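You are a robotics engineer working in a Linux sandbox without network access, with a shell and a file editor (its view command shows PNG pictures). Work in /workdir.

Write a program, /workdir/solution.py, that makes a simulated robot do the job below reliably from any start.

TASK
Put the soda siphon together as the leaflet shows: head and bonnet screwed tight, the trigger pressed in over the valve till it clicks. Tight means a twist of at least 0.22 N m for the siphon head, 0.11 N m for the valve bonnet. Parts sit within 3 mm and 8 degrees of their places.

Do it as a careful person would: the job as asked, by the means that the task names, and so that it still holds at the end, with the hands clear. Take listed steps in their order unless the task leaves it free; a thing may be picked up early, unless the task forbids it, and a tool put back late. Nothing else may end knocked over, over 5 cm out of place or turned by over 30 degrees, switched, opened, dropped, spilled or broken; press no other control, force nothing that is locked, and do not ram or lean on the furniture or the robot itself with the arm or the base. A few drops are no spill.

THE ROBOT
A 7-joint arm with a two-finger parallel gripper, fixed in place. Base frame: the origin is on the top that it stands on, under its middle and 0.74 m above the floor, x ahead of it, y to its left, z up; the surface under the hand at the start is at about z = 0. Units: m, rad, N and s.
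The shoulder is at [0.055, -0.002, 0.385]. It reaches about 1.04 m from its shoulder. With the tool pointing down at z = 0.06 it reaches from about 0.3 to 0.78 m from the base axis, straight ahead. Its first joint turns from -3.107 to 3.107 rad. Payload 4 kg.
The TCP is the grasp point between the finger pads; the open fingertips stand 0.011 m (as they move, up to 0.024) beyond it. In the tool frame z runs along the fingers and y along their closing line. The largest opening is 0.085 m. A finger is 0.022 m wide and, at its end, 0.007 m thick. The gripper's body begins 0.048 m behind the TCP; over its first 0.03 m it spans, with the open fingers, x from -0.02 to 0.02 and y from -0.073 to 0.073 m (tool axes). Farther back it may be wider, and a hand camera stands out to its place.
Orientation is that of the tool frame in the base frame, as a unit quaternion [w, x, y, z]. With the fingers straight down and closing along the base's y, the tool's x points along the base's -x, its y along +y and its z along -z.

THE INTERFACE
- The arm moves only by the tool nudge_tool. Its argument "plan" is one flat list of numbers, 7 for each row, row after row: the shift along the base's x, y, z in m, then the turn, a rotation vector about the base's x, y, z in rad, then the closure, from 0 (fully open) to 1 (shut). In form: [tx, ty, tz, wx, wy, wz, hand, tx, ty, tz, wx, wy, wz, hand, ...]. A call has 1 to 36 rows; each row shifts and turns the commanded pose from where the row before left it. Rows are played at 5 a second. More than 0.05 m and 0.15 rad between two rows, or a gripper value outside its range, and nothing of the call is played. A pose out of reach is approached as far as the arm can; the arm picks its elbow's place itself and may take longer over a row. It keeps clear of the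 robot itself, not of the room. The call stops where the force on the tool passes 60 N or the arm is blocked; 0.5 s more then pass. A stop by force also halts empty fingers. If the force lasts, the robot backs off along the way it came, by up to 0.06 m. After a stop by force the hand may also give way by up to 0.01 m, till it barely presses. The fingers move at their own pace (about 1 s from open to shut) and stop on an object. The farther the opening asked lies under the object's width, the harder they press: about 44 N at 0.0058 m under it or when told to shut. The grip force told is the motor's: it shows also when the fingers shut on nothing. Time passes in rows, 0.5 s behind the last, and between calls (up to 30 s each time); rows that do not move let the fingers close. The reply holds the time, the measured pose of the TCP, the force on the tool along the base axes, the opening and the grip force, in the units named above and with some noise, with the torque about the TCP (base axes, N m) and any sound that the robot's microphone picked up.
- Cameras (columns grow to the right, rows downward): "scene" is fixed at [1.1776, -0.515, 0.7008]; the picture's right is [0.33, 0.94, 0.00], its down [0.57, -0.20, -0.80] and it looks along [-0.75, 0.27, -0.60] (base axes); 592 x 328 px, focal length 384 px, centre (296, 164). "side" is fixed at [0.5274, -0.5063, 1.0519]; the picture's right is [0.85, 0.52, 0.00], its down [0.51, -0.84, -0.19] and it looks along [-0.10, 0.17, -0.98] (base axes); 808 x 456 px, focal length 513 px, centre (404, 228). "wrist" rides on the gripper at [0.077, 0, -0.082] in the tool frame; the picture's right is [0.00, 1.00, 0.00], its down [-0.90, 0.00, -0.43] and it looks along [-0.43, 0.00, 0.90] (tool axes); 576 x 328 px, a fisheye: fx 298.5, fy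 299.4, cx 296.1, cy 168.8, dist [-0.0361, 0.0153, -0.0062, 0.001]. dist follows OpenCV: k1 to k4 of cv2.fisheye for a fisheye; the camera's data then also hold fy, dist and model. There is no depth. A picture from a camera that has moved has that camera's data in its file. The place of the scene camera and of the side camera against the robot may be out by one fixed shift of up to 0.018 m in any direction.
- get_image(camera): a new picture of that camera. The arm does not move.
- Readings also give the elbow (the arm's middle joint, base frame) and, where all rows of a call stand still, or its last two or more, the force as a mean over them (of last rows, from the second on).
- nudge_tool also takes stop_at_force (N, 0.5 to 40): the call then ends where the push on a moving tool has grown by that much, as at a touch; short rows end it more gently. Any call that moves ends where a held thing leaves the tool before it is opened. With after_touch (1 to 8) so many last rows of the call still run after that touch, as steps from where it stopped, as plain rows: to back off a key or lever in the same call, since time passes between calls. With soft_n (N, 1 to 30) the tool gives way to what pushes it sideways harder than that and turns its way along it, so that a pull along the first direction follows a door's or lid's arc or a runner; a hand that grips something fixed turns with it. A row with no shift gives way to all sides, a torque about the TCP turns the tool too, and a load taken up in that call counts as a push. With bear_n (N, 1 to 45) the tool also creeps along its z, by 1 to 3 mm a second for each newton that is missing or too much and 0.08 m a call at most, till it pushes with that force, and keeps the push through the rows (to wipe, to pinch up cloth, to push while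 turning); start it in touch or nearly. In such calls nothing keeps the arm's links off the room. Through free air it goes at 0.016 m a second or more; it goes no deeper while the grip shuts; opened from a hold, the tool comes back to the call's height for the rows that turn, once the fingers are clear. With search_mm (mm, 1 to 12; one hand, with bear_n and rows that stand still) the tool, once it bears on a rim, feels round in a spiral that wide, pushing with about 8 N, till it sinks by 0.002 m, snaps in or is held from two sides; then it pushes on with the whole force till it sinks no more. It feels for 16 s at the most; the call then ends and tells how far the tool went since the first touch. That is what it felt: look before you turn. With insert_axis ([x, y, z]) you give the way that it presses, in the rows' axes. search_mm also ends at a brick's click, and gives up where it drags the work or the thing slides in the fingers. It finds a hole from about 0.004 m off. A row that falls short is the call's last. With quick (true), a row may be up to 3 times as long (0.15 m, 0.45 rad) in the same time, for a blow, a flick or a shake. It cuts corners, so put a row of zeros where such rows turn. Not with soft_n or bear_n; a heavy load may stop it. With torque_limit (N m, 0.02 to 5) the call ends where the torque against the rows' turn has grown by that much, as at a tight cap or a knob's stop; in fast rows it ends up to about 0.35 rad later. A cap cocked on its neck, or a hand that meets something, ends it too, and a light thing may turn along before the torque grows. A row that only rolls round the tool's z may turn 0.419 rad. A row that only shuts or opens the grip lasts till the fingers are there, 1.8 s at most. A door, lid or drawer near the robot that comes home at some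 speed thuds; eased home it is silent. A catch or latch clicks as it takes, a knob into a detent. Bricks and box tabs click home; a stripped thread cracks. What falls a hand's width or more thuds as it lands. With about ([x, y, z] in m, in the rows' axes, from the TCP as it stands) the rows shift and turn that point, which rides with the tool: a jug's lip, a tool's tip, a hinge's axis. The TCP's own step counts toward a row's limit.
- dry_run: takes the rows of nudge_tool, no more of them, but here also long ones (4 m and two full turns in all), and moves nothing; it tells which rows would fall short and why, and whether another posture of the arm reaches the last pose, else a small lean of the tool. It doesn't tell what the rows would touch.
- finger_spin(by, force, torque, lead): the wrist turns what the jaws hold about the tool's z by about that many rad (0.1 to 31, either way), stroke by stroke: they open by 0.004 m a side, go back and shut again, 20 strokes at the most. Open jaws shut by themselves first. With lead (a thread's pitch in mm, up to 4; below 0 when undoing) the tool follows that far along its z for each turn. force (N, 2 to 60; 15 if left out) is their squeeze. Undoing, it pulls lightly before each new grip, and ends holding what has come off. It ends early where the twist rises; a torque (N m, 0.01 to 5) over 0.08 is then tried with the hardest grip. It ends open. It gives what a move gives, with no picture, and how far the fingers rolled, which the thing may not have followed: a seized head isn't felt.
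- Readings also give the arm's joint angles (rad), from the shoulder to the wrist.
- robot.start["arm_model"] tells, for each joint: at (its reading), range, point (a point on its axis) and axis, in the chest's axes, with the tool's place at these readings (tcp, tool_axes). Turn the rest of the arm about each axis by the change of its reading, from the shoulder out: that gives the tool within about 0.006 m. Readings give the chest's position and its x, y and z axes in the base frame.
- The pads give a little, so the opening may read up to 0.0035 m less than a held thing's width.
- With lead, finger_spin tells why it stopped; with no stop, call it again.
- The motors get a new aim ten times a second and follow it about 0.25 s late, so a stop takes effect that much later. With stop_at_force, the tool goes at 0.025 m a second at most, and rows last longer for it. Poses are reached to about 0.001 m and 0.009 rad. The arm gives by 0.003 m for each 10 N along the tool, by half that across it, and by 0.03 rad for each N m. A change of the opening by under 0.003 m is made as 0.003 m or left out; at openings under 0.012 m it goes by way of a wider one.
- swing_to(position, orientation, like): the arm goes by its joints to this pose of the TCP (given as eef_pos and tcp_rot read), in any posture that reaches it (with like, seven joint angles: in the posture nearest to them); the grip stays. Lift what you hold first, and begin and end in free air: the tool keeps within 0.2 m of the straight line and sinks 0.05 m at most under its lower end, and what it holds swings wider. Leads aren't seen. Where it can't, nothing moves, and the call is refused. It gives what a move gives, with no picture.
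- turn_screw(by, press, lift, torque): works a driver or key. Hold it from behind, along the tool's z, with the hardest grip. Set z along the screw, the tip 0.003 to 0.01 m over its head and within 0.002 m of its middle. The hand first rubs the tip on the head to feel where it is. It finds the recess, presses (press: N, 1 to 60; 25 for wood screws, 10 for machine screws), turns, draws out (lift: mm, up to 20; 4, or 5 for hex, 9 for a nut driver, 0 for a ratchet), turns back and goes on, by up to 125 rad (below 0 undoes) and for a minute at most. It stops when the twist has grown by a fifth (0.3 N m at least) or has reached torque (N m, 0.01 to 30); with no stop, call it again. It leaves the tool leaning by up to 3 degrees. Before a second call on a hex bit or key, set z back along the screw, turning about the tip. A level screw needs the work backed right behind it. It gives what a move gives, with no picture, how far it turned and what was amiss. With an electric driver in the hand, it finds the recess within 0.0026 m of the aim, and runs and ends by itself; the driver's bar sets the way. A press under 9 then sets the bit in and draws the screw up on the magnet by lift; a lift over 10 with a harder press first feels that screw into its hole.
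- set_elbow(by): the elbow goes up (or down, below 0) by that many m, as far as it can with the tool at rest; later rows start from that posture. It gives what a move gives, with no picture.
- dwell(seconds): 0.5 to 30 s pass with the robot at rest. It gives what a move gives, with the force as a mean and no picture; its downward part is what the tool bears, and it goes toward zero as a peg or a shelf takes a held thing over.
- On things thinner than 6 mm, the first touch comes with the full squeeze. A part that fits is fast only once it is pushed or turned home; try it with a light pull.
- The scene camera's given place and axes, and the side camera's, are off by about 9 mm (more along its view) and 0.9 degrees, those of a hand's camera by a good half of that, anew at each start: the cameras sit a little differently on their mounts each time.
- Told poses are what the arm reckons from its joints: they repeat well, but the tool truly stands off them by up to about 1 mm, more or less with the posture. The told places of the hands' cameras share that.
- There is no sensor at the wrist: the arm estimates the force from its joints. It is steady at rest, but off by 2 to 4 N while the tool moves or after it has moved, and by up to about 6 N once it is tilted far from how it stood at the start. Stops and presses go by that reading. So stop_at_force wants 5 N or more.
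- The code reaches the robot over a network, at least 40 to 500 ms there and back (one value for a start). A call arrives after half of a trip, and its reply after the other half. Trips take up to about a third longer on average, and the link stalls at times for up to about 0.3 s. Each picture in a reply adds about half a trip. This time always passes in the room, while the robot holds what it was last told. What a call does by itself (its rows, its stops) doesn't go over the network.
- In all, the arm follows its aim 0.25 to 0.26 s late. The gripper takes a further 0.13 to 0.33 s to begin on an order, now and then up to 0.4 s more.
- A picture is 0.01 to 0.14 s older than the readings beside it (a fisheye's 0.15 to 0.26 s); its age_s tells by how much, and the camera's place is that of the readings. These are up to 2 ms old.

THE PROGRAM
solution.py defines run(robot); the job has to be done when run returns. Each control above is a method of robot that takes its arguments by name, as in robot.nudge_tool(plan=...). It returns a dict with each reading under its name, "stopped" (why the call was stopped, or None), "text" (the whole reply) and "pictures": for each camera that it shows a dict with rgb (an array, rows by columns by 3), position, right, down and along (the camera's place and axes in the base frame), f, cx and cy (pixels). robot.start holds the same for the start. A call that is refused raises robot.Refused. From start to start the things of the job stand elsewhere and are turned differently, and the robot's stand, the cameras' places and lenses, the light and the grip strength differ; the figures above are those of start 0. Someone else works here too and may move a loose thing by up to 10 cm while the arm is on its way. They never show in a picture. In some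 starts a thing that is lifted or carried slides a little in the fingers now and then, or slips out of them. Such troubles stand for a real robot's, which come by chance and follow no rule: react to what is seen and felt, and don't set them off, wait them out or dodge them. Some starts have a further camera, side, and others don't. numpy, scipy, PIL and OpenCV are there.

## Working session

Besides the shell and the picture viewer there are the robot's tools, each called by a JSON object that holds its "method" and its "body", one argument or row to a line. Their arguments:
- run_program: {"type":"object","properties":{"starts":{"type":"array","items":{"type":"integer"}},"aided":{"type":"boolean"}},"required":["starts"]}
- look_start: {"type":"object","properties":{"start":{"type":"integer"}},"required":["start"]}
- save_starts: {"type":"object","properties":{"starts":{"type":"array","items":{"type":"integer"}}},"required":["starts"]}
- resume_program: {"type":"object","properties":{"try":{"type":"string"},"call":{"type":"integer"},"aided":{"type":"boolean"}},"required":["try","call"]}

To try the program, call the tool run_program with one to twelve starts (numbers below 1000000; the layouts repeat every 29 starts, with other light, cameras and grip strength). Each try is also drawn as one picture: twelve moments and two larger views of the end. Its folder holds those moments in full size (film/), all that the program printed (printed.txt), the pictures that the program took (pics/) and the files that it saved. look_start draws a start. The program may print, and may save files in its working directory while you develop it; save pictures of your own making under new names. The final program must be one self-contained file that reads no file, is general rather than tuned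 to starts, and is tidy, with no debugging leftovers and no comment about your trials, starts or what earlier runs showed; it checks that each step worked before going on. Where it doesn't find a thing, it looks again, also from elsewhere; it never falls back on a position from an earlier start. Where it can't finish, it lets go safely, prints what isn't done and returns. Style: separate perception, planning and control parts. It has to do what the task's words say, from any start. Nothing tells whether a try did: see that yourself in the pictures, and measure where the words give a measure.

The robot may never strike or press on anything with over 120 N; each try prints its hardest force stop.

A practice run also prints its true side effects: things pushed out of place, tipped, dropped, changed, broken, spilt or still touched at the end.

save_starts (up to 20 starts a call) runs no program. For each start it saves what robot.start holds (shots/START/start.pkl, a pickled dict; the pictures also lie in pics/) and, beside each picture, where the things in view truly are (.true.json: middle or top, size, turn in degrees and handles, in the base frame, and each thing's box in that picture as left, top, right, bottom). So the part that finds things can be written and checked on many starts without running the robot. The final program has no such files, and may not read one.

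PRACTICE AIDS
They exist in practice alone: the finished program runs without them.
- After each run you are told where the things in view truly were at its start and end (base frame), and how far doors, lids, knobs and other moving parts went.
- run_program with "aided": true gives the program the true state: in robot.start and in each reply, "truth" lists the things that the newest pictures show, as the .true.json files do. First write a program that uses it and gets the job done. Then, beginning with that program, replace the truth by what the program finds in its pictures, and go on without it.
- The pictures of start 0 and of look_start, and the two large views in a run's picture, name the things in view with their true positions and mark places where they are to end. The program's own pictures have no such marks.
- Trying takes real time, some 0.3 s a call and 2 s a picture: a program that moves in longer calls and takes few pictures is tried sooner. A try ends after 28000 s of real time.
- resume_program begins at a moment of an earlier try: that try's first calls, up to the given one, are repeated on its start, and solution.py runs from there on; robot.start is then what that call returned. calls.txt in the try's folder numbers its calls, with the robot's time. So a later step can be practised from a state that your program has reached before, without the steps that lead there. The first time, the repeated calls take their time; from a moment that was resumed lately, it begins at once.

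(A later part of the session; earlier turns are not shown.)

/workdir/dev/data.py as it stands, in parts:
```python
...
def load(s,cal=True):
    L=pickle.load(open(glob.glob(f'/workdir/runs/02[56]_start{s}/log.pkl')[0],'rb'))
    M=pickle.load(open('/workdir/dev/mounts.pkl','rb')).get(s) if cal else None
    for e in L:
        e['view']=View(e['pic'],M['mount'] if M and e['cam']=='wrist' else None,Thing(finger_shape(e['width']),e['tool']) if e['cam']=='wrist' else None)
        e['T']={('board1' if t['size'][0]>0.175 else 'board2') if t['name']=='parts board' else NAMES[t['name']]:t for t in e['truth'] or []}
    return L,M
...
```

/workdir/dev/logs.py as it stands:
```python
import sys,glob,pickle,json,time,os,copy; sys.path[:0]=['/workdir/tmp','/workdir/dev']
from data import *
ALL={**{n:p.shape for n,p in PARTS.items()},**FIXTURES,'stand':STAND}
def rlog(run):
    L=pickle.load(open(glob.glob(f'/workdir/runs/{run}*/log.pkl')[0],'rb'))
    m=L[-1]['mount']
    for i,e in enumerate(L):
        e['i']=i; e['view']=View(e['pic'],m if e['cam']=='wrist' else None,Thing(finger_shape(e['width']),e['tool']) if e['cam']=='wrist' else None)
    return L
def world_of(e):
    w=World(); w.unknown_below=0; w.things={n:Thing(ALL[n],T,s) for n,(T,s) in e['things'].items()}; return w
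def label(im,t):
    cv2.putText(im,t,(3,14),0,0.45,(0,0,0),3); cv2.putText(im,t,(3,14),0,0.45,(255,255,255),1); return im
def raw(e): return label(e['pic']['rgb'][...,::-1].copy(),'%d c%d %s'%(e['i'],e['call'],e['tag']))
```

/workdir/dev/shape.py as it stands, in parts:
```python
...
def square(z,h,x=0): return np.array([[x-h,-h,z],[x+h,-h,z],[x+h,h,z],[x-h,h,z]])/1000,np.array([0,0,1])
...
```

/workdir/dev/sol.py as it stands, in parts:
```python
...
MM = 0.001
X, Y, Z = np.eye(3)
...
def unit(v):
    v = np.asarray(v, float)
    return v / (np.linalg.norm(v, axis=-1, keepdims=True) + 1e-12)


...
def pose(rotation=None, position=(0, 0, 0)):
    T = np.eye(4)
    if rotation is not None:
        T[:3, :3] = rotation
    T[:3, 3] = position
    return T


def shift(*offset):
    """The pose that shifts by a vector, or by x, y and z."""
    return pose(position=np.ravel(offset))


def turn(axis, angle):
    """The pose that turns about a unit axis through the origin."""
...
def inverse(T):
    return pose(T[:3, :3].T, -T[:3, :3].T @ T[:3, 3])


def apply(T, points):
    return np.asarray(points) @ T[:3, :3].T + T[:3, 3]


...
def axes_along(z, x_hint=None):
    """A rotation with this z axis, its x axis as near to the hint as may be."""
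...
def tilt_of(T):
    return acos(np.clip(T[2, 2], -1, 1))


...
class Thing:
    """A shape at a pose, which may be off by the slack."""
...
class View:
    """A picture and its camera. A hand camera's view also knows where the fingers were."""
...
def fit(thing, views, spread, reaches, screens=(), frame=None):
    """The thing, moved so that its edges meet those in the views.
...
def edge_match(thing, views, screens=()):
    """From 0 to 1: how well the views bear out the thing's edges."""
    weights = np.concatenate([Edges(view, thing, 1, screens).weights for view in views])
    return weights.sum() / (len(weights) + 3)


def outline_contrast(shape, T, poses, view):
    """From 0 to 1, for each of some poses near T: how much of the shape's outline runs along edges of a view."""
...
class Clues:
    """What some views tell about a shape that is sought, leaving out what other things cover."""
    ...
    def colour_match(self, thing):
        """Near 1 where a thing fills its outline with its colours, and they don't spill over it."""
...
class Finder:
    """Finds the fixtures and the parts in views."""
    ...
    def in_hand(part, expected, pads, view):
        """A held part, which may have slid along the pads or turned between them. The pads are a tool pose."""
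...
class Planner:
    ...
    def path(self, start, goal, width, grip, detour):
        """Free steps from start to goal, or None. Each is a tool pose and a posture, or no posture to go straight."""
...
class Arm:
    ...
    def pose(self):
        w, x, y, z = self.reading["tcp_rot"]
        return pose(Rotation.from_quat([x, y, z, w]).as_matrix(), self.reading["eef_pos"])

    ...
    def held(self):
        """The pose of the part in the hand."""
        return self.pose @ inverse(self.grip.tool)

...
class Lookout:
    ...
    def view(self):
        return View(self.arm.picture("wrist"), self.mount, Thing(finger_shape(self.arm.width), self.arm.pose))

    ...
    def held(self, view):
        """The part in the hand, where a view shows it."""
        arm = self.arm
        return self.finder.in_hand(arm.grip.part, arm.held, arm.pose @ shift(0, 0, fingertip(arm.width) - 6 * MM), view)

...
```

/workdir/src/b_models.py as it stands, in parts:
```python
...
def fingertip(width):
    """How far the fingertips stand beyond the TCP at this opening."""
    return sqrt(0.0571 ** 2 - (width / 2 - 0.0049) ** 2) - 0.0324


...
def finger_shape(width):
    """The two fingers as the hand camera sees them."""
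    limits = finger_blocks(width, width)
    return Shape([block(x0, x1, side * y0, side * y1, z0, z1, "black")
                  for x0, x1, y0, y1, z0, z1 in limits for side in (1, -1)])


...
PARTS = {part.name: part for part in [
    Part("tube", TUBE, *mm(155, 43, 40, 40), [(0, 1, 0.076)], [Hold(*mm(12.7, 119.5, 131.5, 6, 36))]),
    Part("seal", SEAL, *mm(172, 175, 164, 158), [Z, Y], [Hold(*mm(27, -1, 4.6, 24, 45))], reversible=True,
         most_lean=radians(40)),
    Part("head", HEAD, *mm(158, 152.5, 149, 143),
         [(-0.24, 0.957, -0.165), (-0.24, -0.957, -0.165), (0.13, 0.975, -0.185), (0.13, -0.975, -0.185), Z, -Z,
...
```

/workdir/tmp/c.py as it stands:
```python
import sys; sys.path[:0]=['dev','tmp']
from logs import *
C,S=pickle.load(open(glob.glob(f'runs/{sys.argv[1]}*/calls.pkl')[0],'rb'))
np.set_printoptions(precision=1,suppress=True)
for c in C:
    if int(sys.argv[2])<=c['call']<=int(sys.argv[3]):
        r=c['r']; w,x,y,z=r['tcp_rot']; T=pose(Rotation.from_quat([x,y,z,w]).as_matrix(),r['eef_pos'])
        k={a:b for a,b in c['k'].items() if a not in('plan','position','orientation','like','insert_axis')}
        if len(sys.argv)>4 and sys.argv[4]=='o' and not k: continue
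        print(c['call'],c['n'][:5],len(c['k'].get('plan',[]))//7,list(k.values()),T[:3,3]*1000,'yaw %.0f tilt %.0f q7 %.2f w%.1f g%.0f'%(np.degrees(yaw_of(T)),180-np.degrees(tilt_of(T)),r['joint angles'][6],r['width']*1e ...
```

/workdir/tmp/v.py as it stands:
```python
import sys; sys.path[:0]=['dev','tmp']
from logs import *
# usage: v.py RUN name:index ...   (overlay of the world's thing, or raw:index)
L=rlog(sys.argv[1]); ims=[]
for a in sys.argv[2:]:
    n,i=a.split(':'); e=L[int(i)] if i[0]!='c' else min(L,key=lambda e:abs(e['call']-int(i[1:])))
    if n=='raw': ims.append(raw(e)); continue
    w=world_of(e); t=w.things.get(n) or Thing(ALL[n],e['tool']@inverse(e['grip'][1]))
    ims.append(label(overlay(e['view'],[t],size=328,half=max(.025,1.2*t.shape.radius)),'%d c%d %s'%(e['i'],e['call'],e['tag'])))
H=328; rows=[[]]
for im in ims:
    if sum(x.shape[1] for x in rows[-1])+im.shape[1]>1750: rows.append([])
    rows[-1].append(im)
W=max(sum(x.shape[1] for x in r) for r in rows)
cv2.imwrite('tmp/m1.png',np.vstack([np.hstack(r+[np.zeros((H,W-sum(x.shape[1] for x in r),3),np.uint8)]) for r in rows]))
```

```bash
cd /workdir && grep -n "stem\|SETBACK\|path\|REFUSED\|pick\|confirm\|stopover" runs/033_start30/trace.txt | sed -n '10,52p' | cut -d: -f2- | cut -c1-150; echo; grep "stem\|SETBACK\|path\|REFUSED\|pick\|stopover" runs/033_start31/trace.txt | sed -n '8,62p' | cut -c1-150
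```

```text
[187 435s] stopover up [ 0.   1.  -0.1]
[193 449s] confirm q1.16 err[ 0.2  0.4 -0. ] tilt 94/95
[197 455s] pick w6.5 f43
[198 458s] REFUSED swing_to it found n moved [-0.45, 0.72, 0.28, 2.04, 1.09, 0.07, 0.12] from [-0.25, 0.62, 0.58, 2.43, 2.14, -0.45, 0.41]
[199 462s] go_straight REFUSED -> True
[199 462s] REFUSED swing_to it found n moved [-0.12, 0.83, 0.51, 1.99, 0.84, 0.1, -0.55] from [-0.18, 0.81, 0.67, 2.05, 1.67, -0.21, -0.55]
[200 466s] go_straight REFUSED -> True
[200 466s] REFUSED swing_to it found n moved [0.01, 0.89, 0.59, 1.98, 0.89, 0.1, -1.04] from [0.13, 0.98, 0.92, 2.0, 1.79, -0.28, -1.62]
[201 468s] go_straight REFUSED -> True
[201 468s] REFUSED swing_to it found n moved [0.02, 0.9, 0.57, 1.96, 0.85, 0.15, -1.2] from [0.24, 1.08, 1.0, 2.0, 1.75, -0.29, -2.03]
[202 469s] go_straight REFUSED -> True
[202 469s] REFUSED swing_to it found n moved [0.07, 0.93, 0.63, 1.97, 0.88, 0.1, -1.34] from [0.3, 1.14, 1.08, 1.96, 1.8, -0.36, -2.31]
[203 471s] go_straight REFUSED -> True
[203 471s] SETBACK in lay_down no free way was found
[203 471s] REFUSED swing_to it found n moved [0.04, 0.92, 0.58, 1.95, 0.83, 0.16, -1.34] from [0.31, 1.14, 1.05, 1.98, 1.72, -0.33, -2.33]
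[204 473s] go_straight REFUSED -> True
[204 473s] REFUSED swing_to it found n moved [0.09, 0.94, 0.65, 1.97, 0.88, 0.08, -1.43] from [0.33, 1.17, 1.1, 1.95, 1.81, -0.39, -2.48]
[205 474s] go_straight REFUSED -> True
[205 474s] REFUSED swing_to it found n moved [0.04, 0.92, 0.57, 1.94, 0.82, 0.17, -1.36] from [0.31, 1.14, 1.05, 1.98, 1.7, -0.32, -2.38]
[206 476s] go_straight REFUSED -> True
[206 476s] REFUSED swing_to it found n moved [0.09, 0.94, 0.65, 1.97, 0.88, 0.09, -1.44] from [0.33, 1.17, 1.09, 1.95, 1.81, -0.39, -2.52]
[207 478s] go_straight REFUSED -> True
[207 478s] REFUSED swing_to it found n moved [0.03, 0.91, 0.56, 1.94, 0.84, 0.17, -1.38] from [0.3, 1.13, 1.03, 1.98, 1.73, -0.3, -2.42]
[208 479s] go_straight REFUSED -> True
[208 479s] SETBACK in lay_down no free way was found
[208 479s] REFUSED swing_to it found n moved [0.09, 0.94, 0.65, 1.97, 0.89, 0.08, -1.47] from [0.33, 1.17, 1.09, 1.94, 1.84, -0.38, -2.56]
[209 481s] go_straight REFUSED -> True
[209 481s] REFUSED swing_to it found n moved [0.03, 0.91, 0.56, 1.94, 0.85, 0.18, -1.4] from [0.29, 1.11, 1.01, 1.98, 1.75, -0.28, -2.44]
[210 483s] go_straight REFUSED -> True
[210 483s] REFUSED swing_to it found n moved [0.09, 0.94, 0.65, 1.97, 0.91, 0.09, -1.48] from [0.32, 1.16, 1.08, 1.95, 1.86, -0.36, -2.57]
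[211 484s] go_straight REFUSED -> True
[211 484s] REFUSED swing_to it found n moved [0.03, 0.91, 0.55, 1.93, 0.85, 0.18, -1.4] from [0.29, 1.11, 1.0, 1.98, 1.75, -0.27, -2.44]
[212 486s] go_straight REFUSED -> True
[212 486s] REFUSED swing_to it found n moved [0.09, 0.94, 0.64, 1.97, 0.9, 0.08, -1.48] from [0.31, 1.15, 1.06, 1.95, 1.86, -0.36, -2.56]
[213 487s] go_straight REFUSED -> True
[213 487s] SETBACK in lay_down no free way was found
[213 487s] REFUSED swing_to it found n moved [0.01, 0.9, 0.53, 1.93, 0.86, 0.2, -1.4] from [0.28, 1.09, 0.97, 1.98, 1.76, -0.24, -2.44]
[214 489s] go_straight REFUSED -> True
[214 489s] REFUSED swing_to it found n moved [0.11, 0.95, 0.67, 1.98, 0.93, 0.06, -1.51] from [0.32, 1.15, 1.07, 1.94, 1.9, -0.37, -2.61]
[215 491s] go_straight REFUSED -> True
[215 491s] REFUSED swing_to it found n moved [-0.02, 0.89, 0.49, 1.91, 0.85, 0.24, -1.38] from [0.26, 1.06, 0.92, 1.99, 1.74, -0.19, -2.41]
[216 492s] go_straight REFUSED -> True
[216 492s] REFUSED swing_to it found n moved [0.14, 0.96, 0.72, 2.0, 0.95, -0.0, -1.55] from [0.32, 1.16, 1.09, 1.92, 1.95, -0.41, -2.66]

[210 496s] pick w6.6 f44
[212 500s] SETBACK in insert it slipped out of the fingers
[217 512s] note stem q1.16 n2 err[-0.3 -0.2 -0. ] tilt 94/95
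[225 530s] note stem q1.53 n2 err[-0.3 -0.1 -0. ] tilt 94/95
[225 530s] transfer stem a100 back4 up0 tilt6 g0.2 c3.5
[234 547s]     pick nudge  [  67.2 -353.6   54.5] F [1.0, 0.2, 1.3] tz 0.04 w0.0 ['stopped in row 3: the held thing left the tool']
[234 547s] SETBACK in pick it slipped out of the fingers
[239 558s] note stem q0.67 n2 err[-0.   0.4 -0. ] tilt 94/95
[247 574s] note stem q1.25 n2 err[ 0.1  0.2 -0. ] tilt 94/95
[247 574s] transfer stem a90 back6 up0 tilt4 g0.3 c3.3
[257 594s] SETBACK in pick the fingers closed to 0.0 mm on it
[265 607s] note stem q1.20 n2 err[-0.2 -0.1 -0. ] tilt 94/95
[265 607s] transfer stem a90 back6 up0 tilt4 g0.3 c3.3
[275 628s] SETBACK in pick the fingers closed to 0.0 mm on it
[283 641s] note stem q1.15 n2 err[ 0.2 -0.5 -0. ] tilt 94/95
[283 641s] transfer stem a90 back6 up0 tilt4 g0.3 c3.3
[293 662s] SETBACK in pick the fingers closed to 0.0 mm on it
[302 681s] note stem q1.47 n2 err[ 0.4  0.  -0. ] tilt 94/94
[302 681s] transfer stem a90 back6 up0 tilt4 g0.3 c3.3
[312 703s] SETBACK in pick the fingers closed to 0.0 mm on it
[320 716s] note stem q1.18 n2 err[-0.3  0.9 -0. ] tilt 94/95
[320 716s] transfer stem a90 back6 up0 tilt4 g0.3 c3.3
[330 737s] SETBACK in pick the fingers closed to 0.0 mm on it
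[338 750s] note stem q1.28 n2 err[-0.4 -0.1 -0. ] tilt 94/95
[338 750s] transfer stem a90 back6 up0 tilt4 g0.3 c3.3
[348 771s] SETBACK in pick the fingers closed to 0.0 mm on it
[357 789s] note stem q1.51 n2 err[-0.   0.1 -0. ] tilt 94/95
[357 789s] transfer stem a100 back4 up0 tilt6 g0.2 c3.4
[365 802s] pick w6.2 f44
[367 806s] REFUSED swing_to it found n moved [-1.78, 1.24, -0.0, 1.67, -1.49, 1.77, -0.23] from [-1.64, 0.95, 0.02, 1.86, -0.79, 1.15, -0.17]
[368 810s] go_straight REFUSED -> True
[370 811s] held stem moved [-1.2 -0.2  1.2] rot [ 0.  -0.7 -0.1] e0.65 err[ 0.8 -0.5  1.1] tilt 1/0
[372 813s] held stem moved [-0.2  0.3  0.8] rot [-0.  -0.   0.5] e0.67 err[ 2.2 -0.1  2.5] tilt 0/1
[379 837s] held stem moved [-1.1 -0.1 -0.1] rot [ 0.   5.1 -0.1] e0.67 err[ 3.  -0.7  2.9] tilt 5/6
[381 839s] held stem moved [0.1 0.2 0.2] rot [-0.  -0.2  0.5] e0.68 err[ 2.  -0.9  2.4] tilt 0/1
[388 864s] held stem moved [-0.   0.1 -0.1] rot [-0.1  2.3 -0. ] e0.49 err[ 3.7 -0.2  2.1] tilt 2/5
[390 865s] held stem moved [-2.  -0.1  0.7] rot [-0.1  2.1 -0.4] e0.64 err[3.9 0.4 3.8] tilt 3/3
[392 867s] held stem moved [ 0.6  0.2 -0.6] rot [-0.1  0.3  0. ] e0.54 err[ 2.7 -0.4  3.5] tilt 0/1
[397 877s] SETBACK in insert it doesn't go in
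[402 886s] held stem moved [ 0.3 -0.2 -0.7] rot [ 0.   0.1 -0.3] e0.62 err[ 1.4  2.1 -2.9] tilt 94/94
[414 906s] note stem q1.28 n2 err[-0.5  0.1 -0. ] tilt 94/95
[414 906s] transfer stem a90 back6 up0 tilt4 g0.3 c2.2
[424 923s] SETBACK in pick the fingers closed to 0.0 mm on it
[432 935s] note stem q1.34 n2 err[-0.1  0.3 -0. ] tilt 94/95
[432 935s] transfer stem a90 back6 up0 tilt4 g0.3 c2.2
[441 953s] SETBACK in pick the fingers closed to 0.0 mm on it
[449 965s] note stem q1.38 n2 err[-0.8 -0.5 -0. ] tilt 94/95
[449 965s] transfer stem a90 back6 up0 tilt4 g0.3 c2.2
[458 983s] SETBACK in pick the fingers closed to 0.0 mm on it
```

```bash
cd /workdir && tail -12 runs/033_start48/trace.txt | cut -c1-220; ls runs/033_start48; tail -4 runs/033_start35/trace.txt | cut -c1-220
```

```text
[352 888s] drift bonnet [-0.8 -0.6 -0.1]
[354 891s]     insert nudge stop_a=6 [489.7 258.6 213.9] F [2.8, -2.1, 2.5] tz -0.07 w7.9 ['stopped in row 9: force']
[355 893s]     insert nudge stop_a=7 [489.7 258.5 213.7] F [2.6, -2.4, 2.2] tz -0.08 w7.9 ['stopped in row 4: force']
[356 901s]     insert nudge bear_n=8,search=3 [492.7 255.1 203.6] F [2.8, 0.1, 4.2] tz 0.17 w7.9 ['the tool went since the first touch: [0.0027, -0.0034, -0.01]', 'stopped in row 10: it sank and bears again, or is held f
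[357 905s]     insert nudge bear_n=12 [492.9 255.4 201.9] F [0.5, -1.6, 12.1] tz 0.09 w7.9 []
[358 908s]     insert nudge bear_n=25 [493.1 255.5 200.7] F [-1.0, -2.9, 26.3] tz 0.1 w7.9 []
[359 912s]     insert nudge bear_n=38 [493.2 255.2 199.5] F [-1.0, -3.0, 38.8] tz 0.18 w7.9 []
[360 915s]     insert nudge bear_n=45 [493.3 255.2 199.4] F [-2.2, -4.2, 45.7] tz 0.18 w7.9 []
[363 919s] is_fast True
[365 923s] insert z175.2
[372 937s] on_siphon trigger q1.13 off [-0.8  1.2  1.5] err[ 0.7  2.1 -0.2] tilt 1/0 yaw -142/-142
[372 937s] state_of trigger home
calls.pkl
calls.txt
film
film.png
log.pkl
pics
printed.txt
solution.py
trace.txt
[354 969s]     insert nudge bear_n=12 [466.7  60.9 207.3] F [-2.2, 2.4, 12.7] tz -0.23 w8.0 ['heard: snap']
[356 973s] insert z178.5
[364 993s] on_siphon trigger q1.41 off [-0.2 -1.   0.4] err[-2.6  0.1  0.8] tilt 0/0 yaw 1/1
[364 993s] state_of trigger home
```

```bash
cd /workdir && grep -c "snap" runs/03[0-3]*/trace.txt | grep -v ":1" | tr '\n' ' '; echo; grep "is_fast" runs/0*/trace.txt; grep -h "snap" runs/03[0-3]*/trace.txt | grep -o "\(insert\|press_trigger\) nudge [a-z_]*=[0-9]*" | sort | uniq -c; grep "trigger" runs/033_start48/trace.txt | cut -c1-170; python tmp/c.py 033_start48 350 366; OMP_NUM_THREADS=1 python tmp/v.py 033_start48 trigger:c348 trigger:c350 trigger:c352 trigger:c369 trigger:c372 raw:c352 raw:c369 raw:c372
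```

```text
runs/030_start7/trace.txt:0 runs/031_start17/trace.txt:0 runs/031_start7/trace.txt:0 runs/032_start23/trace.txt:0 runs/032_start27/trace.txt:0 runs/032_start7/trace.txt:0 runs/033_start30/trace.txt:0 runs/033_start31/trace.txt:0 runs/033_start48/trace.txt:0 
runs/033_start48/trace.txt:[363 919s] is_fast True
      4 insert nudge bear_n=12
     27 insert nudge bear_n=25
[307 802s] note trigger q1.45 n2 err[ 1.2 -0.4 -0.5] tilt 90/90 yaw 143/143
[307 802s] transfer trigger NONE
[307 802s] transfer trigger a108 back4 up11 tilt18 g0.4 c5.2
[321 831s] held trigger moved [-2.  -0.1 -0.5] rot [-0.1  1.4  0.3] e0.69 err[1.2 1.8 0.7] tilt 92/90 yaw -91/-90
[323 832s] held trigger moved [-0.1 -0.  -0.1] rot [-0.  -0.   0.2] e0.70 err[0.4 1.8 0.3] tilt 90/89 yaw -90/-90
[336 860s] note trigger q1.45 n2 err[-0.   2.1 -0.5] tilt 90/90 yaw -90/-90
[336 860s] transfer trigger a90 back4 up0 tilt0 g0.2 c3.3
[350 886s] held trigger moved [ 2.5 -0.2 -3.6] rot [-0.2  3.1  1. ] e0.68 err[ 3.8 -1.5 -2.5] tilt 3/0 yaw -142/-142
[352 888s] held trigger moved [-0.3  0.  -0.2] rot [-0.1  0.4 -0.1] e0.67 err[ 3.8 -1.4 -2.6] tilt 1/3 yaw -142/-142
[372 937s] on_siphon trigger q1.13 off [-0.8  1.2  1.5] err[ 0.7  2.1 -0.2] tilt 1/0 yaw -142/-142
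[372 937s] state_of trigger home
351 nudge 3 [] [489.8 258.9 226.5] yaw 111 tilt 93 q7 -0.87 w7.9 g33 [2.0, -0.6, -1.3] 0.09 
353 nudge 2 [] [489.5 258.7 226.1] yaw 113 tilt 94 q7 -0.87 w7.9 g34 [1.7, -0.8, -1.8] 0.03 
354 nudge 12 [6] [489.7 258.6 213.9] yaw 111 tilt 94 q7 -0.86 w7.9 g33 [2.8, -2.1, 2.5] -0.07 stopped in row 9: the force on
355 nudge 6 [7] [489.7 258.5 213.7] yaw 112 tilt 94 q7 -0.86 w7.9 g32 [2.6, -2.4, 2.2] -0.08 stopped in row 4: the force on
356 nudge 10 [8, 3] [492.7 255.1 203.6] yaw 106 tilt 95 q7 -0.83 w7.9 g33 [2.8, 0.1, 4.2] 0.17 stopped in row 10: it sank and
357 nudge 15 [12] [492.9 255.4 201.9] yaw 107 tilt 95 q7 -0.83 w7.9 g32 [0.5, -1.6, 12.1] 0.09 
358 nudge 15 [25] [493.1 255.5 200.7] yaw 107 tilt 96 q7 -0.83 w7.9 g32 [-1.0, -2.9, 26.3] 0.1 
359 nudge 15 [38] [493.2 255.2 199.5] yaw 107 tilt 97 q7 -0.83 w7.9 g33 [-1.0, -3.0, 38.8] 0.18 
360 nudge 15 [45] [493.3 255.2 199.4] yaw 107 tilt 97 q7 -0.83 w7.9 g32 [-2.2, -4.2, 45.7] 0.18 
361 nudge 2 [] [493.2 255.2 199.4] yaw 107 tilt 97 q7 -0.83 w7.9 g32 [-1.8, -3.9, 43.9] 0.17 
362 nudge 5 [6] [493.1 255.2 199.5] yaw 108 tilt 97 q7 -0.83 w7.9 g33 [0.7, -2.0, 29.6] 0.15 
363 nudge 2 [] [493.2 255.2 199.5] yaw 109 tilt 97 q7 -0.83 w7.9 g33 [-1.4, -3.3, 29.8] 0.1 
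364 nudge 1 [] [493.1 255.  201.7] yaw 108 tilt 96 q7 -0.83 w11.5 g0 [3.2, 0.2, 0.0] -0.16 
365 nudge 6 [] [522.7 215.4 178.1] yaw 109 tilt 95 q7 -0.88 w11.9 g0 [1.7, 0.5, -0.4] 0.12 
366 swing 0 [] [521.9 215.3 320.2] yaw 110 tilt 95 q7 -0.99 w11.9 g0 [2.7, -1.3, -2.1] 0.01 
```

View /workdir/tmp/m1.png

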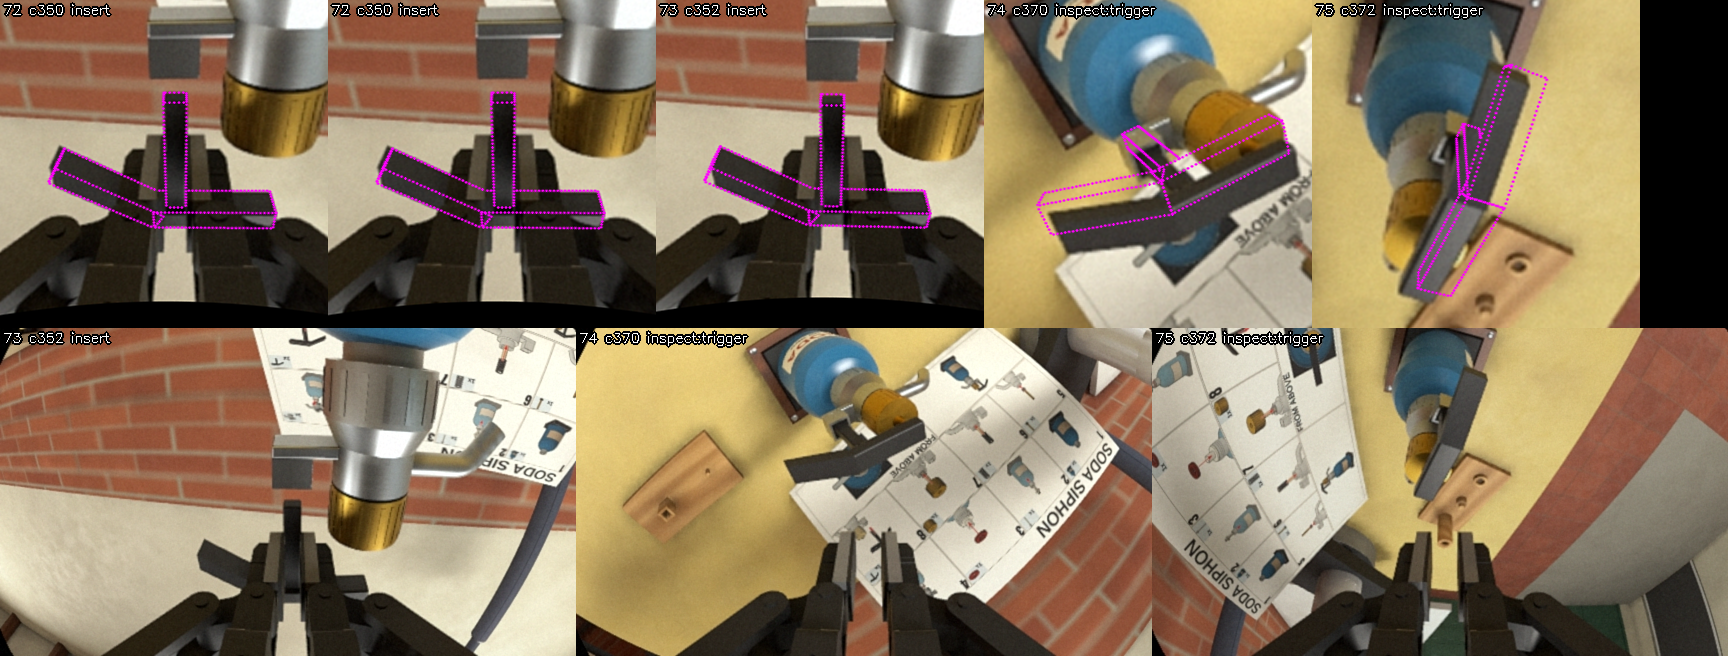

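```bash
cd /workdir && grep -oh "heard: [a-z ,]*" runs/03*/trace.txt | sort | uniq -c; ls runs | grep "^03[0-3]" > tmp/rl4.txt; cat > tmp/h1.py <<'E'
import sys; sys.path[:0]=['dev','tmp']
from logs import *
# collect in-hand samples: first look after each pick, and later ones
S=[]
for run in open('tmp/rl4.txt').read().split():
    L=pickle.load(open(f'runs/{run}/log.pkl','rb')); m=L[-1]['mount']; k=0
    for i,e in enumerate(L):
        if not e['grip']: k=0; continue
        n=e['grip'][0]; t=e['T'].get(n)
        if t: S.append(dict(run=run,call=e['call'],k=k,n=n,pic=e['pic'],m=m,tool=e['tool'],width=e['width'],grip=e['grip'][1],t=t,tag=e['tag'],next=L[i+1]['grip'] if i+1<len(L) else None))
        k+=1
pickle.dump(S,open('tmp/held.pkl','wb')); print(len(S), S[0]['t'])
E
python tmp/h1.py; cat > tmp/h2.py <<'E'
import sys; sys.path[:0]=['dev','tmp']
from logs import *
S=pickle.load(open('tmp/held.pkl','rb')); np.set_printoptions(precision=1,suppress=True,linewidth=200)
R={}
for s in S:
    if s['k']: continue
    p=PARTS[s['n']]; v=View(s['pic'],s['m'],Thing(finger_shape(s['width']),s['tool'])); T=s['tool']@inverse(s['grip'])
    f=Finder.in_hand(p,T,s['tool']@shift(0,0,fingertip(s['width'])-6*MM),v)
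    c=np.array(s['t']['centre']); ray=unit(c-v.eye); y=s['tool'][:3,1]; B=np.array([ray,unit(np.cross(y,ray)),y])
    a,b=B@(apply(T,p.shape.middle)-c)*1000,B@(f.middle-c)*1000
    R.setdefault(s['n'],[]).append(np.r_[a,b])
    if max(np.linalg.norm(a),np.linalg.norm(b))>3: print(s['run'],s['call'],s['n'],'prior',a,'fit',b,'down',B@-Z,'tilt %.0f %.0f %d'%(np.degrees(tilt_of(T)),np.degrees(tilt_of(f.pose)),s['t']['tilt']))
for n,r in R.items():
    r=np.array(r); print(n,len(r),'median',np.median(r,0),'mad',1.48*np.median(np.abs(r-np.median(r,0)),0),'rms',np.sqrt((r**2).mean(0)))
E
OMP_NUM_THREADS=1 python tmp/h2.py
```

```text
     31 heard: snap
      6 heard: thud
      2 heard: thud, thud
381 {'name': 'dip tube', 'centre': [0.5, -0.14, 0.231], 'size': [0.027, 0.027, 0.132], 'yaw': 43.0, 'tilt': 1, 'foot_top_z': [0.165, 0.298]}
030_start1 413 trigger prior [-0.7  0.9 -1.7] fit [-3.7  0.9 -2. ] down [0.8 0.6 0. ] tilt 90 92 90
030_start10 258 bonnet prior [-1.6 -2.7 -0.4] fit [ 0.6 -0.2 -0.3] down [0.8 0.6 0. ] tilt 0 0 0
030_start2 43 tube prior [ 5.3 -2.9  0.2] fit [ 1.8 -0.9  0.2] down [ 0.6  0.8 -0. ] tilt 0 3 3
030_start2 117 head prior [-2.   6.3 -0.1] fit [-0.5  1.  -0.2] down [ 0.6 -0.8  0. ] tilt 0 3 1
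030_start4 44 tube prior [-2.6 -2.9  0.2] fit [-1.6 -2.4  0.1] down [0.6 0.8 0. ] tilt 0 1 0
031_start16 97 seal prior [ 1.7 -0.2 -0.9] fit [ 7.  -0.3 -0.7] down [ 1.  -0.1  0. ] tilt 0 5 10
032_start21 111 head prior [3.1 0.7 0.2] fit [3.  0.9 0.5] down [-0.7  0.7  0. ] tilt 0 1 2
032_start21 331 trigger prior [-5.4  3.3  1.5] fit [0.7 1.2 1.5] down [ 0.9 -0.4 -0. ] tilt 0 0 3
032_start23 95 seal prior [-0.7  2.4  0.1] fit [-1.  -6.6  0.1] down [0.1 1.  0. ] tilt 0 4 13
032_start28 93 seal prior [-0.   1.7 -1. ] fit [ 3.  -0.7 -1. ] down [ 0.2  1.  -0. ] tilt 0 7 170
033_start23 111 head prior [-0.9 -3.3 -0.4] fit [ 5.4 -1.4 -0.3] down [-0.7  0.7  0. ] tilt 0 3 5
033_start31 75 seal prior [-2.3 -2.1  0.6] fit [-1.3 -0.4  0.6] down [0.8 0.6 0. ] tilt 0 1 0
033_start32 312 trigger prior [-3.9  0.9  1.3] fit [-0.6 -0.1  1.2] down [ 0.8 -0.6 -0. ] tilt 0 3 5
033_start33 44 tube prior [-1.3 -3.2 -0.3] fit [-1.4 -1.9 -0.3] down [ 0.6  0.8 -0. ] tilt 0 0 0
033_start33 312 trigger prior [-9.2  1.2 -0.6] fit [-0.6  1.9 -0.8] down [ 1.   0.1 -0. ] tilt 90 90 89
033_start48 321 trigger prior [-2.3  2.  -1.6] fit [-1.4  0.1 -1.8] down [ 0.6  0.8 -0. ] tilt 90 92 90
033_start48 350 trigger prior [ 0.1 -0.  -1.9] fit [-4.3 -0.1 -2.1] down [-0.6  0.8  0. ] tilt 0 3 0
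tube 40 median [ 0.2  0.   0.1  0.3  0.1 -0.1] mad [0.4 0.6 0.5 0.5 0.6 0.4] rms [1.2 0.9 0.5 0.8 0.7 0.4]
seal 39 median [ 0.3  0.   0.1  0.5 -0.2  0.1] mad [0.6 0.6 0.4 0.5 0.4 0.5] rms [0.9 0.8 0.4 1.5 1.1 0.4]
head 36 median [-1.1 -0.6  0.1 -0.8 -0.2  0.1] mad [0.6 0.6 0.4 0.5 0.6 0.5] rms [1.4 1.4 0.4 1.4 0.6 0.4]
stem 36 median [0.3 0.1 0.1 0.3 0.  0. ] mad [0.5 0.7 0.5 0.4 0.4 0.4] rms [0.6 0.6 0.4 0.6 0.3 0.4]
spring 33 median [ 0.4  0.1 -0.   1.   0.1  0. ] mad [0.6 0.6 0.5 0.8 0.4 0.5] rms [0.7 0.6 0.3 1.2 0.4 0.4]
bonnet 33 median [ 0.2  0.2 -0.1  0.5  0.   0. ] mad [0.4 0.6 0.4 0.7 0.3 0.5] rms [0.6 0.8 0.4 0.9 0.3 0.4]
trigger 41 median [0.2 0.3 1.3 0.4 0.3 1.1] mad [0.9 0.7 0.6 0.7 0.6 0.6] rms [1.9 0.8 1.5 1.2 0.7 1.5]
```

```bash
cd /workdir && OMP_NUM_THREADS=1 python tmp/v.py 033_start31 stem:c370 stem:c372 stem:c379 stem:c381 stem:c390 raw:c372 raw:c361 raw:c288; python tmp/c.py 033_start31 362 378; grep -h -A3 "transfer stem a[6-9][0-9]\|transfer stem a1[0-9][0-9]" runs/0[23]*/trace.txt | grep -o "transfer stem a[0-9]* back[-0-9]* up[0-9]* tilt[0-9]*\|pick w[0-9.]*\|closed to [0-9.]*\|in pick it slipped" | paste -sd' ' | sed 's/transfer/\n/g' | sort | uniq -c
```

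```text
362 nudge 2 [] [  80.8 -362.7   65.3] yaw -98 tilt 6 q7 -0.11 w24.2 g0 [-0.1, -2.1, 2.2] 0.11 
363 nudge 10 [6] [  81.9 -358.4   25.7] yaw -98 tilt 6 q7 -0.10 w24.2 g0 [0.5, -1.9, 1.6] -0.03 
364 nudge 1 [] [  81.9 -358.4   25.8] yaw -98 tilt 6 q7 -0.10 w6.2 g44 [0.7, -1.9, 1.7] -0.02 
365 nudge 4 [] [  81.8 -358.5   56.3] yaw -98 tilt 6 q7 -0.10 w6.2 g44 [0.6, -1.8, 0.6] -0.09 
366 swing 0 [] [  81.5 -358.6  120.2] yaw -98 tilt 6 q7 -0.11 w6.2 g45 [-0.3, -1.3, 0.5] 0.0 
367 swing 0 [] [ 232.4 -310.5  143.3] yaw -138 tilt 53 q7 -0.17 w6.2 g44 [1.1, -2.8, 0.7] 0.44 
368 nudge 12 [] [ 268.4 -485.6  270.8] yaw -4 tilt 100 q7 -0.26 w6.2 g44 [-2.3, -1.1, 2.8] 0.24 
369 swing 0 [] [ 268.5 -485.4  241.9] yaw -4 tilt 100 q7 -0.21 w6.2 g44 [-2.2, -1.4, 4.5] 0.27 
371 nudge 2 [] [ 266.2 -486.2  242.2] yaw -4 tilt 99 q7 -0.21 w6.2 g44 [-0.2, -0.8, 3.4] 0.1 
373 nudge 2 [] [ 265.2 -485.7  240.8] yaw -7 tilt 99 q7 -0.20 w6.2 g44 [-0.9, -0.6, 3.2] 0.13 
374 nudge 18 [6] [ 265.  -485.5  232.4] yaw -7 tilt 99 q7 -0.20 w6.2 g44 [-2.0, -1.5, 3.8] 0.42 stopped in row 8: the force on
375 nudge 14 [7] [ 264.9 -485.5  232.4] yaw -7 tilt 99 q7 -0.20 w6.2 g44 [-1.2, -1.1, 3.9] 0.31 stopped in row 4: the force on
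376 nudge 10 [8, 3] [ 265.4 -486.3  231.3] yaw -9 tilt 100 q7 -0.17 w6.2 g44 [-0.2, 3.1, 12.7] 0.24 
377 nudge 2 [] [ 264.  -487.5  236.6] yaw -7 tilt 99 q7 -0.20 w6.2 g44 [-1.7, -0.7, 1.9] 0.22 
378 swing 0 [] [ 267.2 -485.6  240.5] yaw -7 tilt 99 q7 -0.20 w6.2 g44 [-1.8, -1.5, 2.7] 0.28 
      1 
      1  stem a100 back4 up0 tilt6 in pick it slipped 
      1  stem a100 back4 up0 tilt6 pick w6.2 
      1  stem a100 back4 up0 tilt6 pick w6.3 
      1  stem a100 back4 up0 tilt6 pick w6.5 
      2  stem a100 back4 up0 tilt6 pick w6.9 
      1  stem a100 back6 up0 tilt6 
      1  stem a100 back6 up0 tilt6 pick w6.3 
      2  stem a90 back4 up0 tilt4 pick w6.3 
      1  stem a90 back4 up0 tilt4 pick w6.5 
      1  stem a90 back4 up0 tilt4 pick w6.9 
      1  stem a90 back6 up0 tilt4 closed to 0.0
     16  stem a90 back6 up0 tilt4 closed to 0.0 
```

View /workdir/tmp/m1.png

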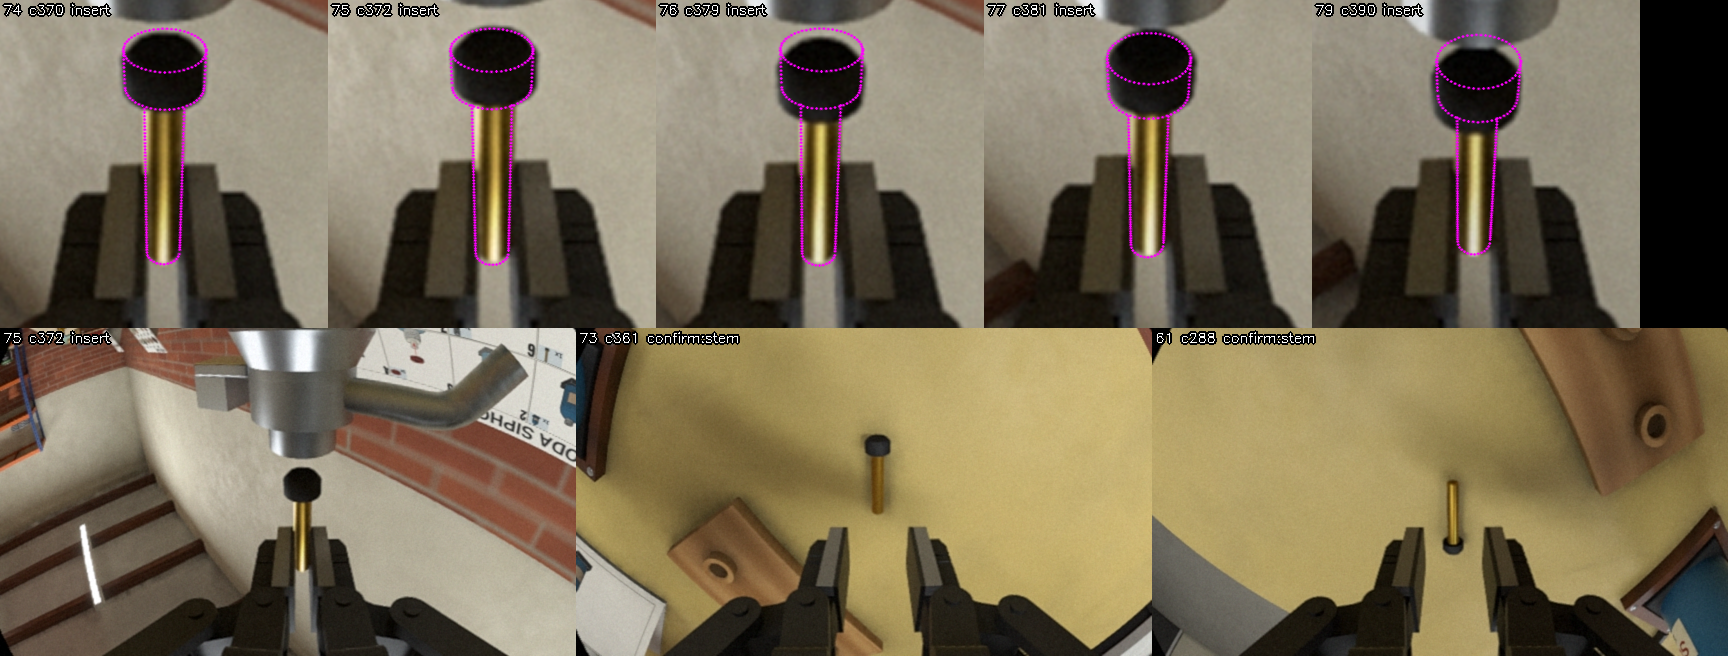

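```bash
cd /workdir && cat > tmp/h3.py <<'E'
import sys; sys.path[:0]=['dev','tmp']
from logs import *
import itertools
S=pickle.load(open('tmp/held.pkl','rb')); out=[]
for s in S:
    if s['k']: continue
    part=PARTS[s['n']]; view=View(s['pic'],s['m'],Thing(finger_shape(s['width']),s['tool'])); expected=s['tool']@inverse(s['grip'])
    pads=s['tool']@shift(0,0,fingertip(s['width'])-6*MM)
    shape, clues, held = part.shape, Clues(part.shape, [view]), inverse(pads) @ expected
    def slides(poses):
        moves = inverse(pads) @ np.asarray(poses) @ inverse(held)
        return np.stack([moves[..., 0, 3] / (4 * MM), moves[..., 2, 3] / (4 * MM), moves[..., 0, 2] / 0.1], axis=-1)
    grid = itertools.product(np.linspace(-8, 8, 13) * MM, np.linspace(-4, 8, 7) * MM, np.linspace(-0.21, 0.21, 7))
    poses = np.array([pads @ shift(x, 0, z) @ turn(Y, angle) @ held for x, z, angle in grid])
    steps, guesses = slides(poses), []
    for i in np.argsort(0.03 * np.linalg.norm(steps, axis=1) - outline_contrast(shape, expected, poses, view)):
        if len(guesses) < 8 and all(np.abs(steps[i] - steps[j]).max() > 0.6 for j in guesses): guesses.append(i)
    spread = np.array([1 * MM, 0.3 * MM, 1 * MM, 0.015, 0.04, 0.015])
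    sight=pose(axes_along(apply(expected,shape.middle)-view.eye,pads[:3,1])[:3,:3]@turn(Z,pi/2)[:3,:3],pads[:3,3])
    assert abs(sight[:3,1]@pads[:3,1])>0.9
    C=[fit(Thing(shape, expected), [view], spread, (4, 3, 2, 1.5, 1, 1), frame=pads)]
    C+=[fit(Thing(shape, expected), [view], spread*[1,1,k,1,1,1], (4, 3, 2, 1.5, 1, 1), frame=sight) for k in (0.5,0.25,0.1)]
    C+=[fit(Thing(shape, T), [view], spread * [2, 1, 2, 1, 1.5, 1], (3, 2, 1.5, 1, 1), frame=pads) for T in [expected, *poses[guesses]]]
    c=np.array(s['t']['centre']); ray=unit(c-view.eye); y=s['tool'][:3,1]; B=np.array([ray,unit(np.cross(y,ray))])
    down=(-Z@pads[:3,:3])[[0,2]]
    out.append(dict(id=(s['run'],s['call']),n=s['n'],down=down,ray=(ray@pads[:3,:3])[[0,2]],m=np.array([edge_match(t,[view])+0.3*clues.colour_match(t) for t in C]),sl=np.array([slides(t.pose) for t in C]),err=np.array([B@(t.middle-c)*1000 for t in C]),terr=np.array([np.degrees(tilt_of(t.pose))-min(s['t']['tilt'],180-s['t']['tilt']) if s['n'] in('seal','spring') else np.degrees(tilt_of(t.pose))-s['t']['tilt'] for t in C])))
pickle.dump(out,open('tmp/h3.pkl','wb'))
E
OMP_NUM_THREADS=1 python tmp/h3.py; cat > tmp/h4.py <<'E'
import pickle,numpy as np
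np.set_printoptions(precision=1,suppress=True,linewidth=200)
O=pickle.load(open('tmp/h3.pkl','rb'))
def ev(k,margin,wide,off,show=False):
    R={};bad=[]
    for o in O:
        sl=o['sl']; along=np.maximum(sl[:,:2]@o['down'],0); rest=np.linalg.norm(sl[:,:2]-along[:,None]*o['down'],axis=1)
        m=o['m']-0.03*np.linalg.norm(np.c_[along,off*rest,sl[:,2]],axis=1)
        f=4+m[4:].argmax(); i=f if m[f]>m[k]+(wide if o['n'] in('tube','stem','spring') else margin) else k
        e=np.linalg.norm(o['err'][i]); R.setdefault(o['n'],[]).append((e,o['terr'][i]))
        if e>2.5: bad.append('%s%d:%s%.0f%s'%(o['id'][0][1:].replace('start',''),o['id'][1],o['n'][:2],e,'f' if i==f else 'n'))
    print(k,margin,wide,off,' '.join('%s %.2f/%.1f'%(n[:3],*np.sqrt(np.mean(np.square(r),0))) for n,r in R.items()),len(bad),*bad*show)
for k in range(4): ev(k,.01,.2,1,1)
for k in (1,2):
  for mg in(.01,.03,.06):
    for off in (1,2.5,4): ev(k,mg,.2,off)
E
python tmp/h4.py
```

```text
0 0.01 0.2 1 tub 1.10/0.4 sea 1.88/1.8 hea 1.53/0.7 ste 0.72/1.3 spr 1.22/1.7 bon 0.96/0.9 tri 1.38/1.3 10 30_1413:tr4f 30_444:tu3n 30_970:se3f 31_1697:se7f 32_21111:he3n 32_2395:se7f 32_2893:se3f 33_23111:he6f 33_29306:tr3f 33_48350:tr4f
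1 0.01 0.2 1 tub 1.12/0.4 sea 1.88/1.8 hea 1.60/0.7 ste 0.74/1.2 spr 0.94/1.8 bon 0.99/0.8 tri 1.33/1.3 10 30_1413:tr4f 30_444:tu3n 30_970:se3f 31_1697:se7f 32_21111:he3n 32_2395:se7f 32_2893:se3f 33_23111:he6f 33_29306:tr3f 33_48350:tr4f
2 0.01 0.2 1 tub 1.09/0.4 sea 1.88/1.9 hea 1.61/0.7 ste 0.77/1.3 spr 0.88/1.9 bon 1.01/0.9 tri 1.18/1.2 9 30_1413:tr4f 30_243:tu3n 30_970:se3f 31_1697:se7f 32_21111:he3n 32_2395:se7f 32_2893:se3f 33_23111:he6f 33_29306:tr3f
3 0.01 0.2 1 tub 1.10/0.4 sea 1.88/1.9 hea 1.59/0.7 ste 0.77/1.2 spr 0.87/1.9 bon 1.00/0.9 tri 1.18/1.3 10 30_1413:tr4f 30_243:tu3n 30_970:se3f 31_1697:se7f 32_21111:he3n 32_2395:se7f 32_2893:se3f 32_847:tu3n 33_23111:he6f 33_29306:tr3f
1 0.01 0.2 1 tub 1.12/0.4 sea 1.88/1.8 hea 1.60/0.7 ste 0.74/1.2 spr 0.94/1.8 bon 0.99/0.8 tri 1.33/1.3 10
1 0.01 0.2 2.5 tub 1.12/0.4 sea 1.90/1.2 hea 1.81/0.7 ste 0.74/1.2 spr 0.94/1.8 bon 0.96/0.7 tri 0.92/1.1 6
1 0.01 0.2 4 tub 1.12/0.4 sea 1.91/1.2 hea 1.32/0.7 ste 0.74/1.2 spr 0.94/1.8 bon 0.93/0.7 tri 0.92/1.1 5
1 0.03 0.2 1 tub 1.12/0.4 sea 1.85/1.9 hea 1.61/0.8 ste 0.74/1.2 spr 0.94/1.8 bon 0.84/0.7 tri 1.56/1.1 8
1 0.03 0.2 2.5 tub 1.12/0.4 sea 1.94/1.3 hea 1.82/0.7 ste 0.74/1.2 spr 0.94/1.8 bon 0.81/0.7 tri 0.91/1.1 6
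1 0.03 0.2 4 tub 1.12/0.4 sea 1.91/1.2 hea 1.32/0.7 ste 0.74/1.2 spr 0.94/1.8 bon 0.84/0.7 tri 0.91/1.1 5
1 0.06 0.2 1 tub 1.12/0.4 sea 1.85/1.9 hea 1.62/0.8 ste 0.74/1.2 spr 0.94/1.8 bon 0.75/0.7 tri 1.55/1.1 7
1 0.06 0.2 2.5 tub 1.12/0.4 sea 1.94/1.3 hea 1.40/1.0 ste 0.74/1.2 spr 0.94/1.8 bon 0.68/0.5 tri 1.55/1.1 7
1 0.06 0.2 4 tub 1.12/0.4 sea 1.94/1.3 hea 1.40/1.0 ste 0.74/1.2 spr 0.94/1.8 bon 0.72/0.5 tri 1.55/1.1 7
2 0.01 0.2 1 tub 1.09/0.4 sea 1.88/1.9 hea 1.61/0.7 ste 0.77/1.3 spr 0.88/1.9 bon 1.01/0.9 tri 1.18/1.2 9
2 0.01 0.2 2.5 tub 1.12/0.4 sea 1.93/1.2 hea 1.84/0.7 ste 0.77/1.3 spr 0.88/1.9 bon 0.94/0.7 tri 0.96/1.1 8
2 0.01 0.2 4 tub 1.12/0.4 sea 1.88/1.2 hea 1.34/0.7 ste 0.77/1.3 spr 0.88/1.9 bon 0.98/0.7 tri 0.93/1.1 6
2 0.03 0.2 1 tub 1.09/0.4 sea 1.87/1.8 hea 1.66/0.7 ste 0.77/1.3 spr 0.88/1.9 bon 0.86/0.7 tri 0.99/1.1 8
2 0.03 0.2 2.5 tub 1.12/0.4 sea 1.92/1.2 hea 1.87/0.7 ste 0.77/1.3 spr 0.88/1.9 bon 0.89/0.7 tri 0.95/1.0 7
2 0.03 0.2 4 tub 1.12/0.4 sea 1.92/1.2 hea 1.48/1.0 ste 0.77/1.3 spr 0.88/1.9 bon 0.88/0.7 tri 0.96/1.0 7
2 0.06 0.2 1 tub 1.09/0.4 sea 1.86/1.9 hea 1.70/0.8 ste 0.77/1.3 spr 0.88/1.9 bon 0.70/0.7 tri 1.58/1.0 7
2 0.06 0.2 2.5 tub 1.12/0.4 sea 1.95/1.3 hea 1.49/1.0 ste 0.77/1.3 spr 0.88/1.9 bon 0.70/0.7 tri 1.59/1.0 8
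2 0.06 0.2 4 tub 1.12/0.4 sea 1.95/1.3 hea 1.49/1.0 ste 0.77/1.3 spr 0.88/1.9 bon 0.67/0.5 tri 0.98/1.1 7
```

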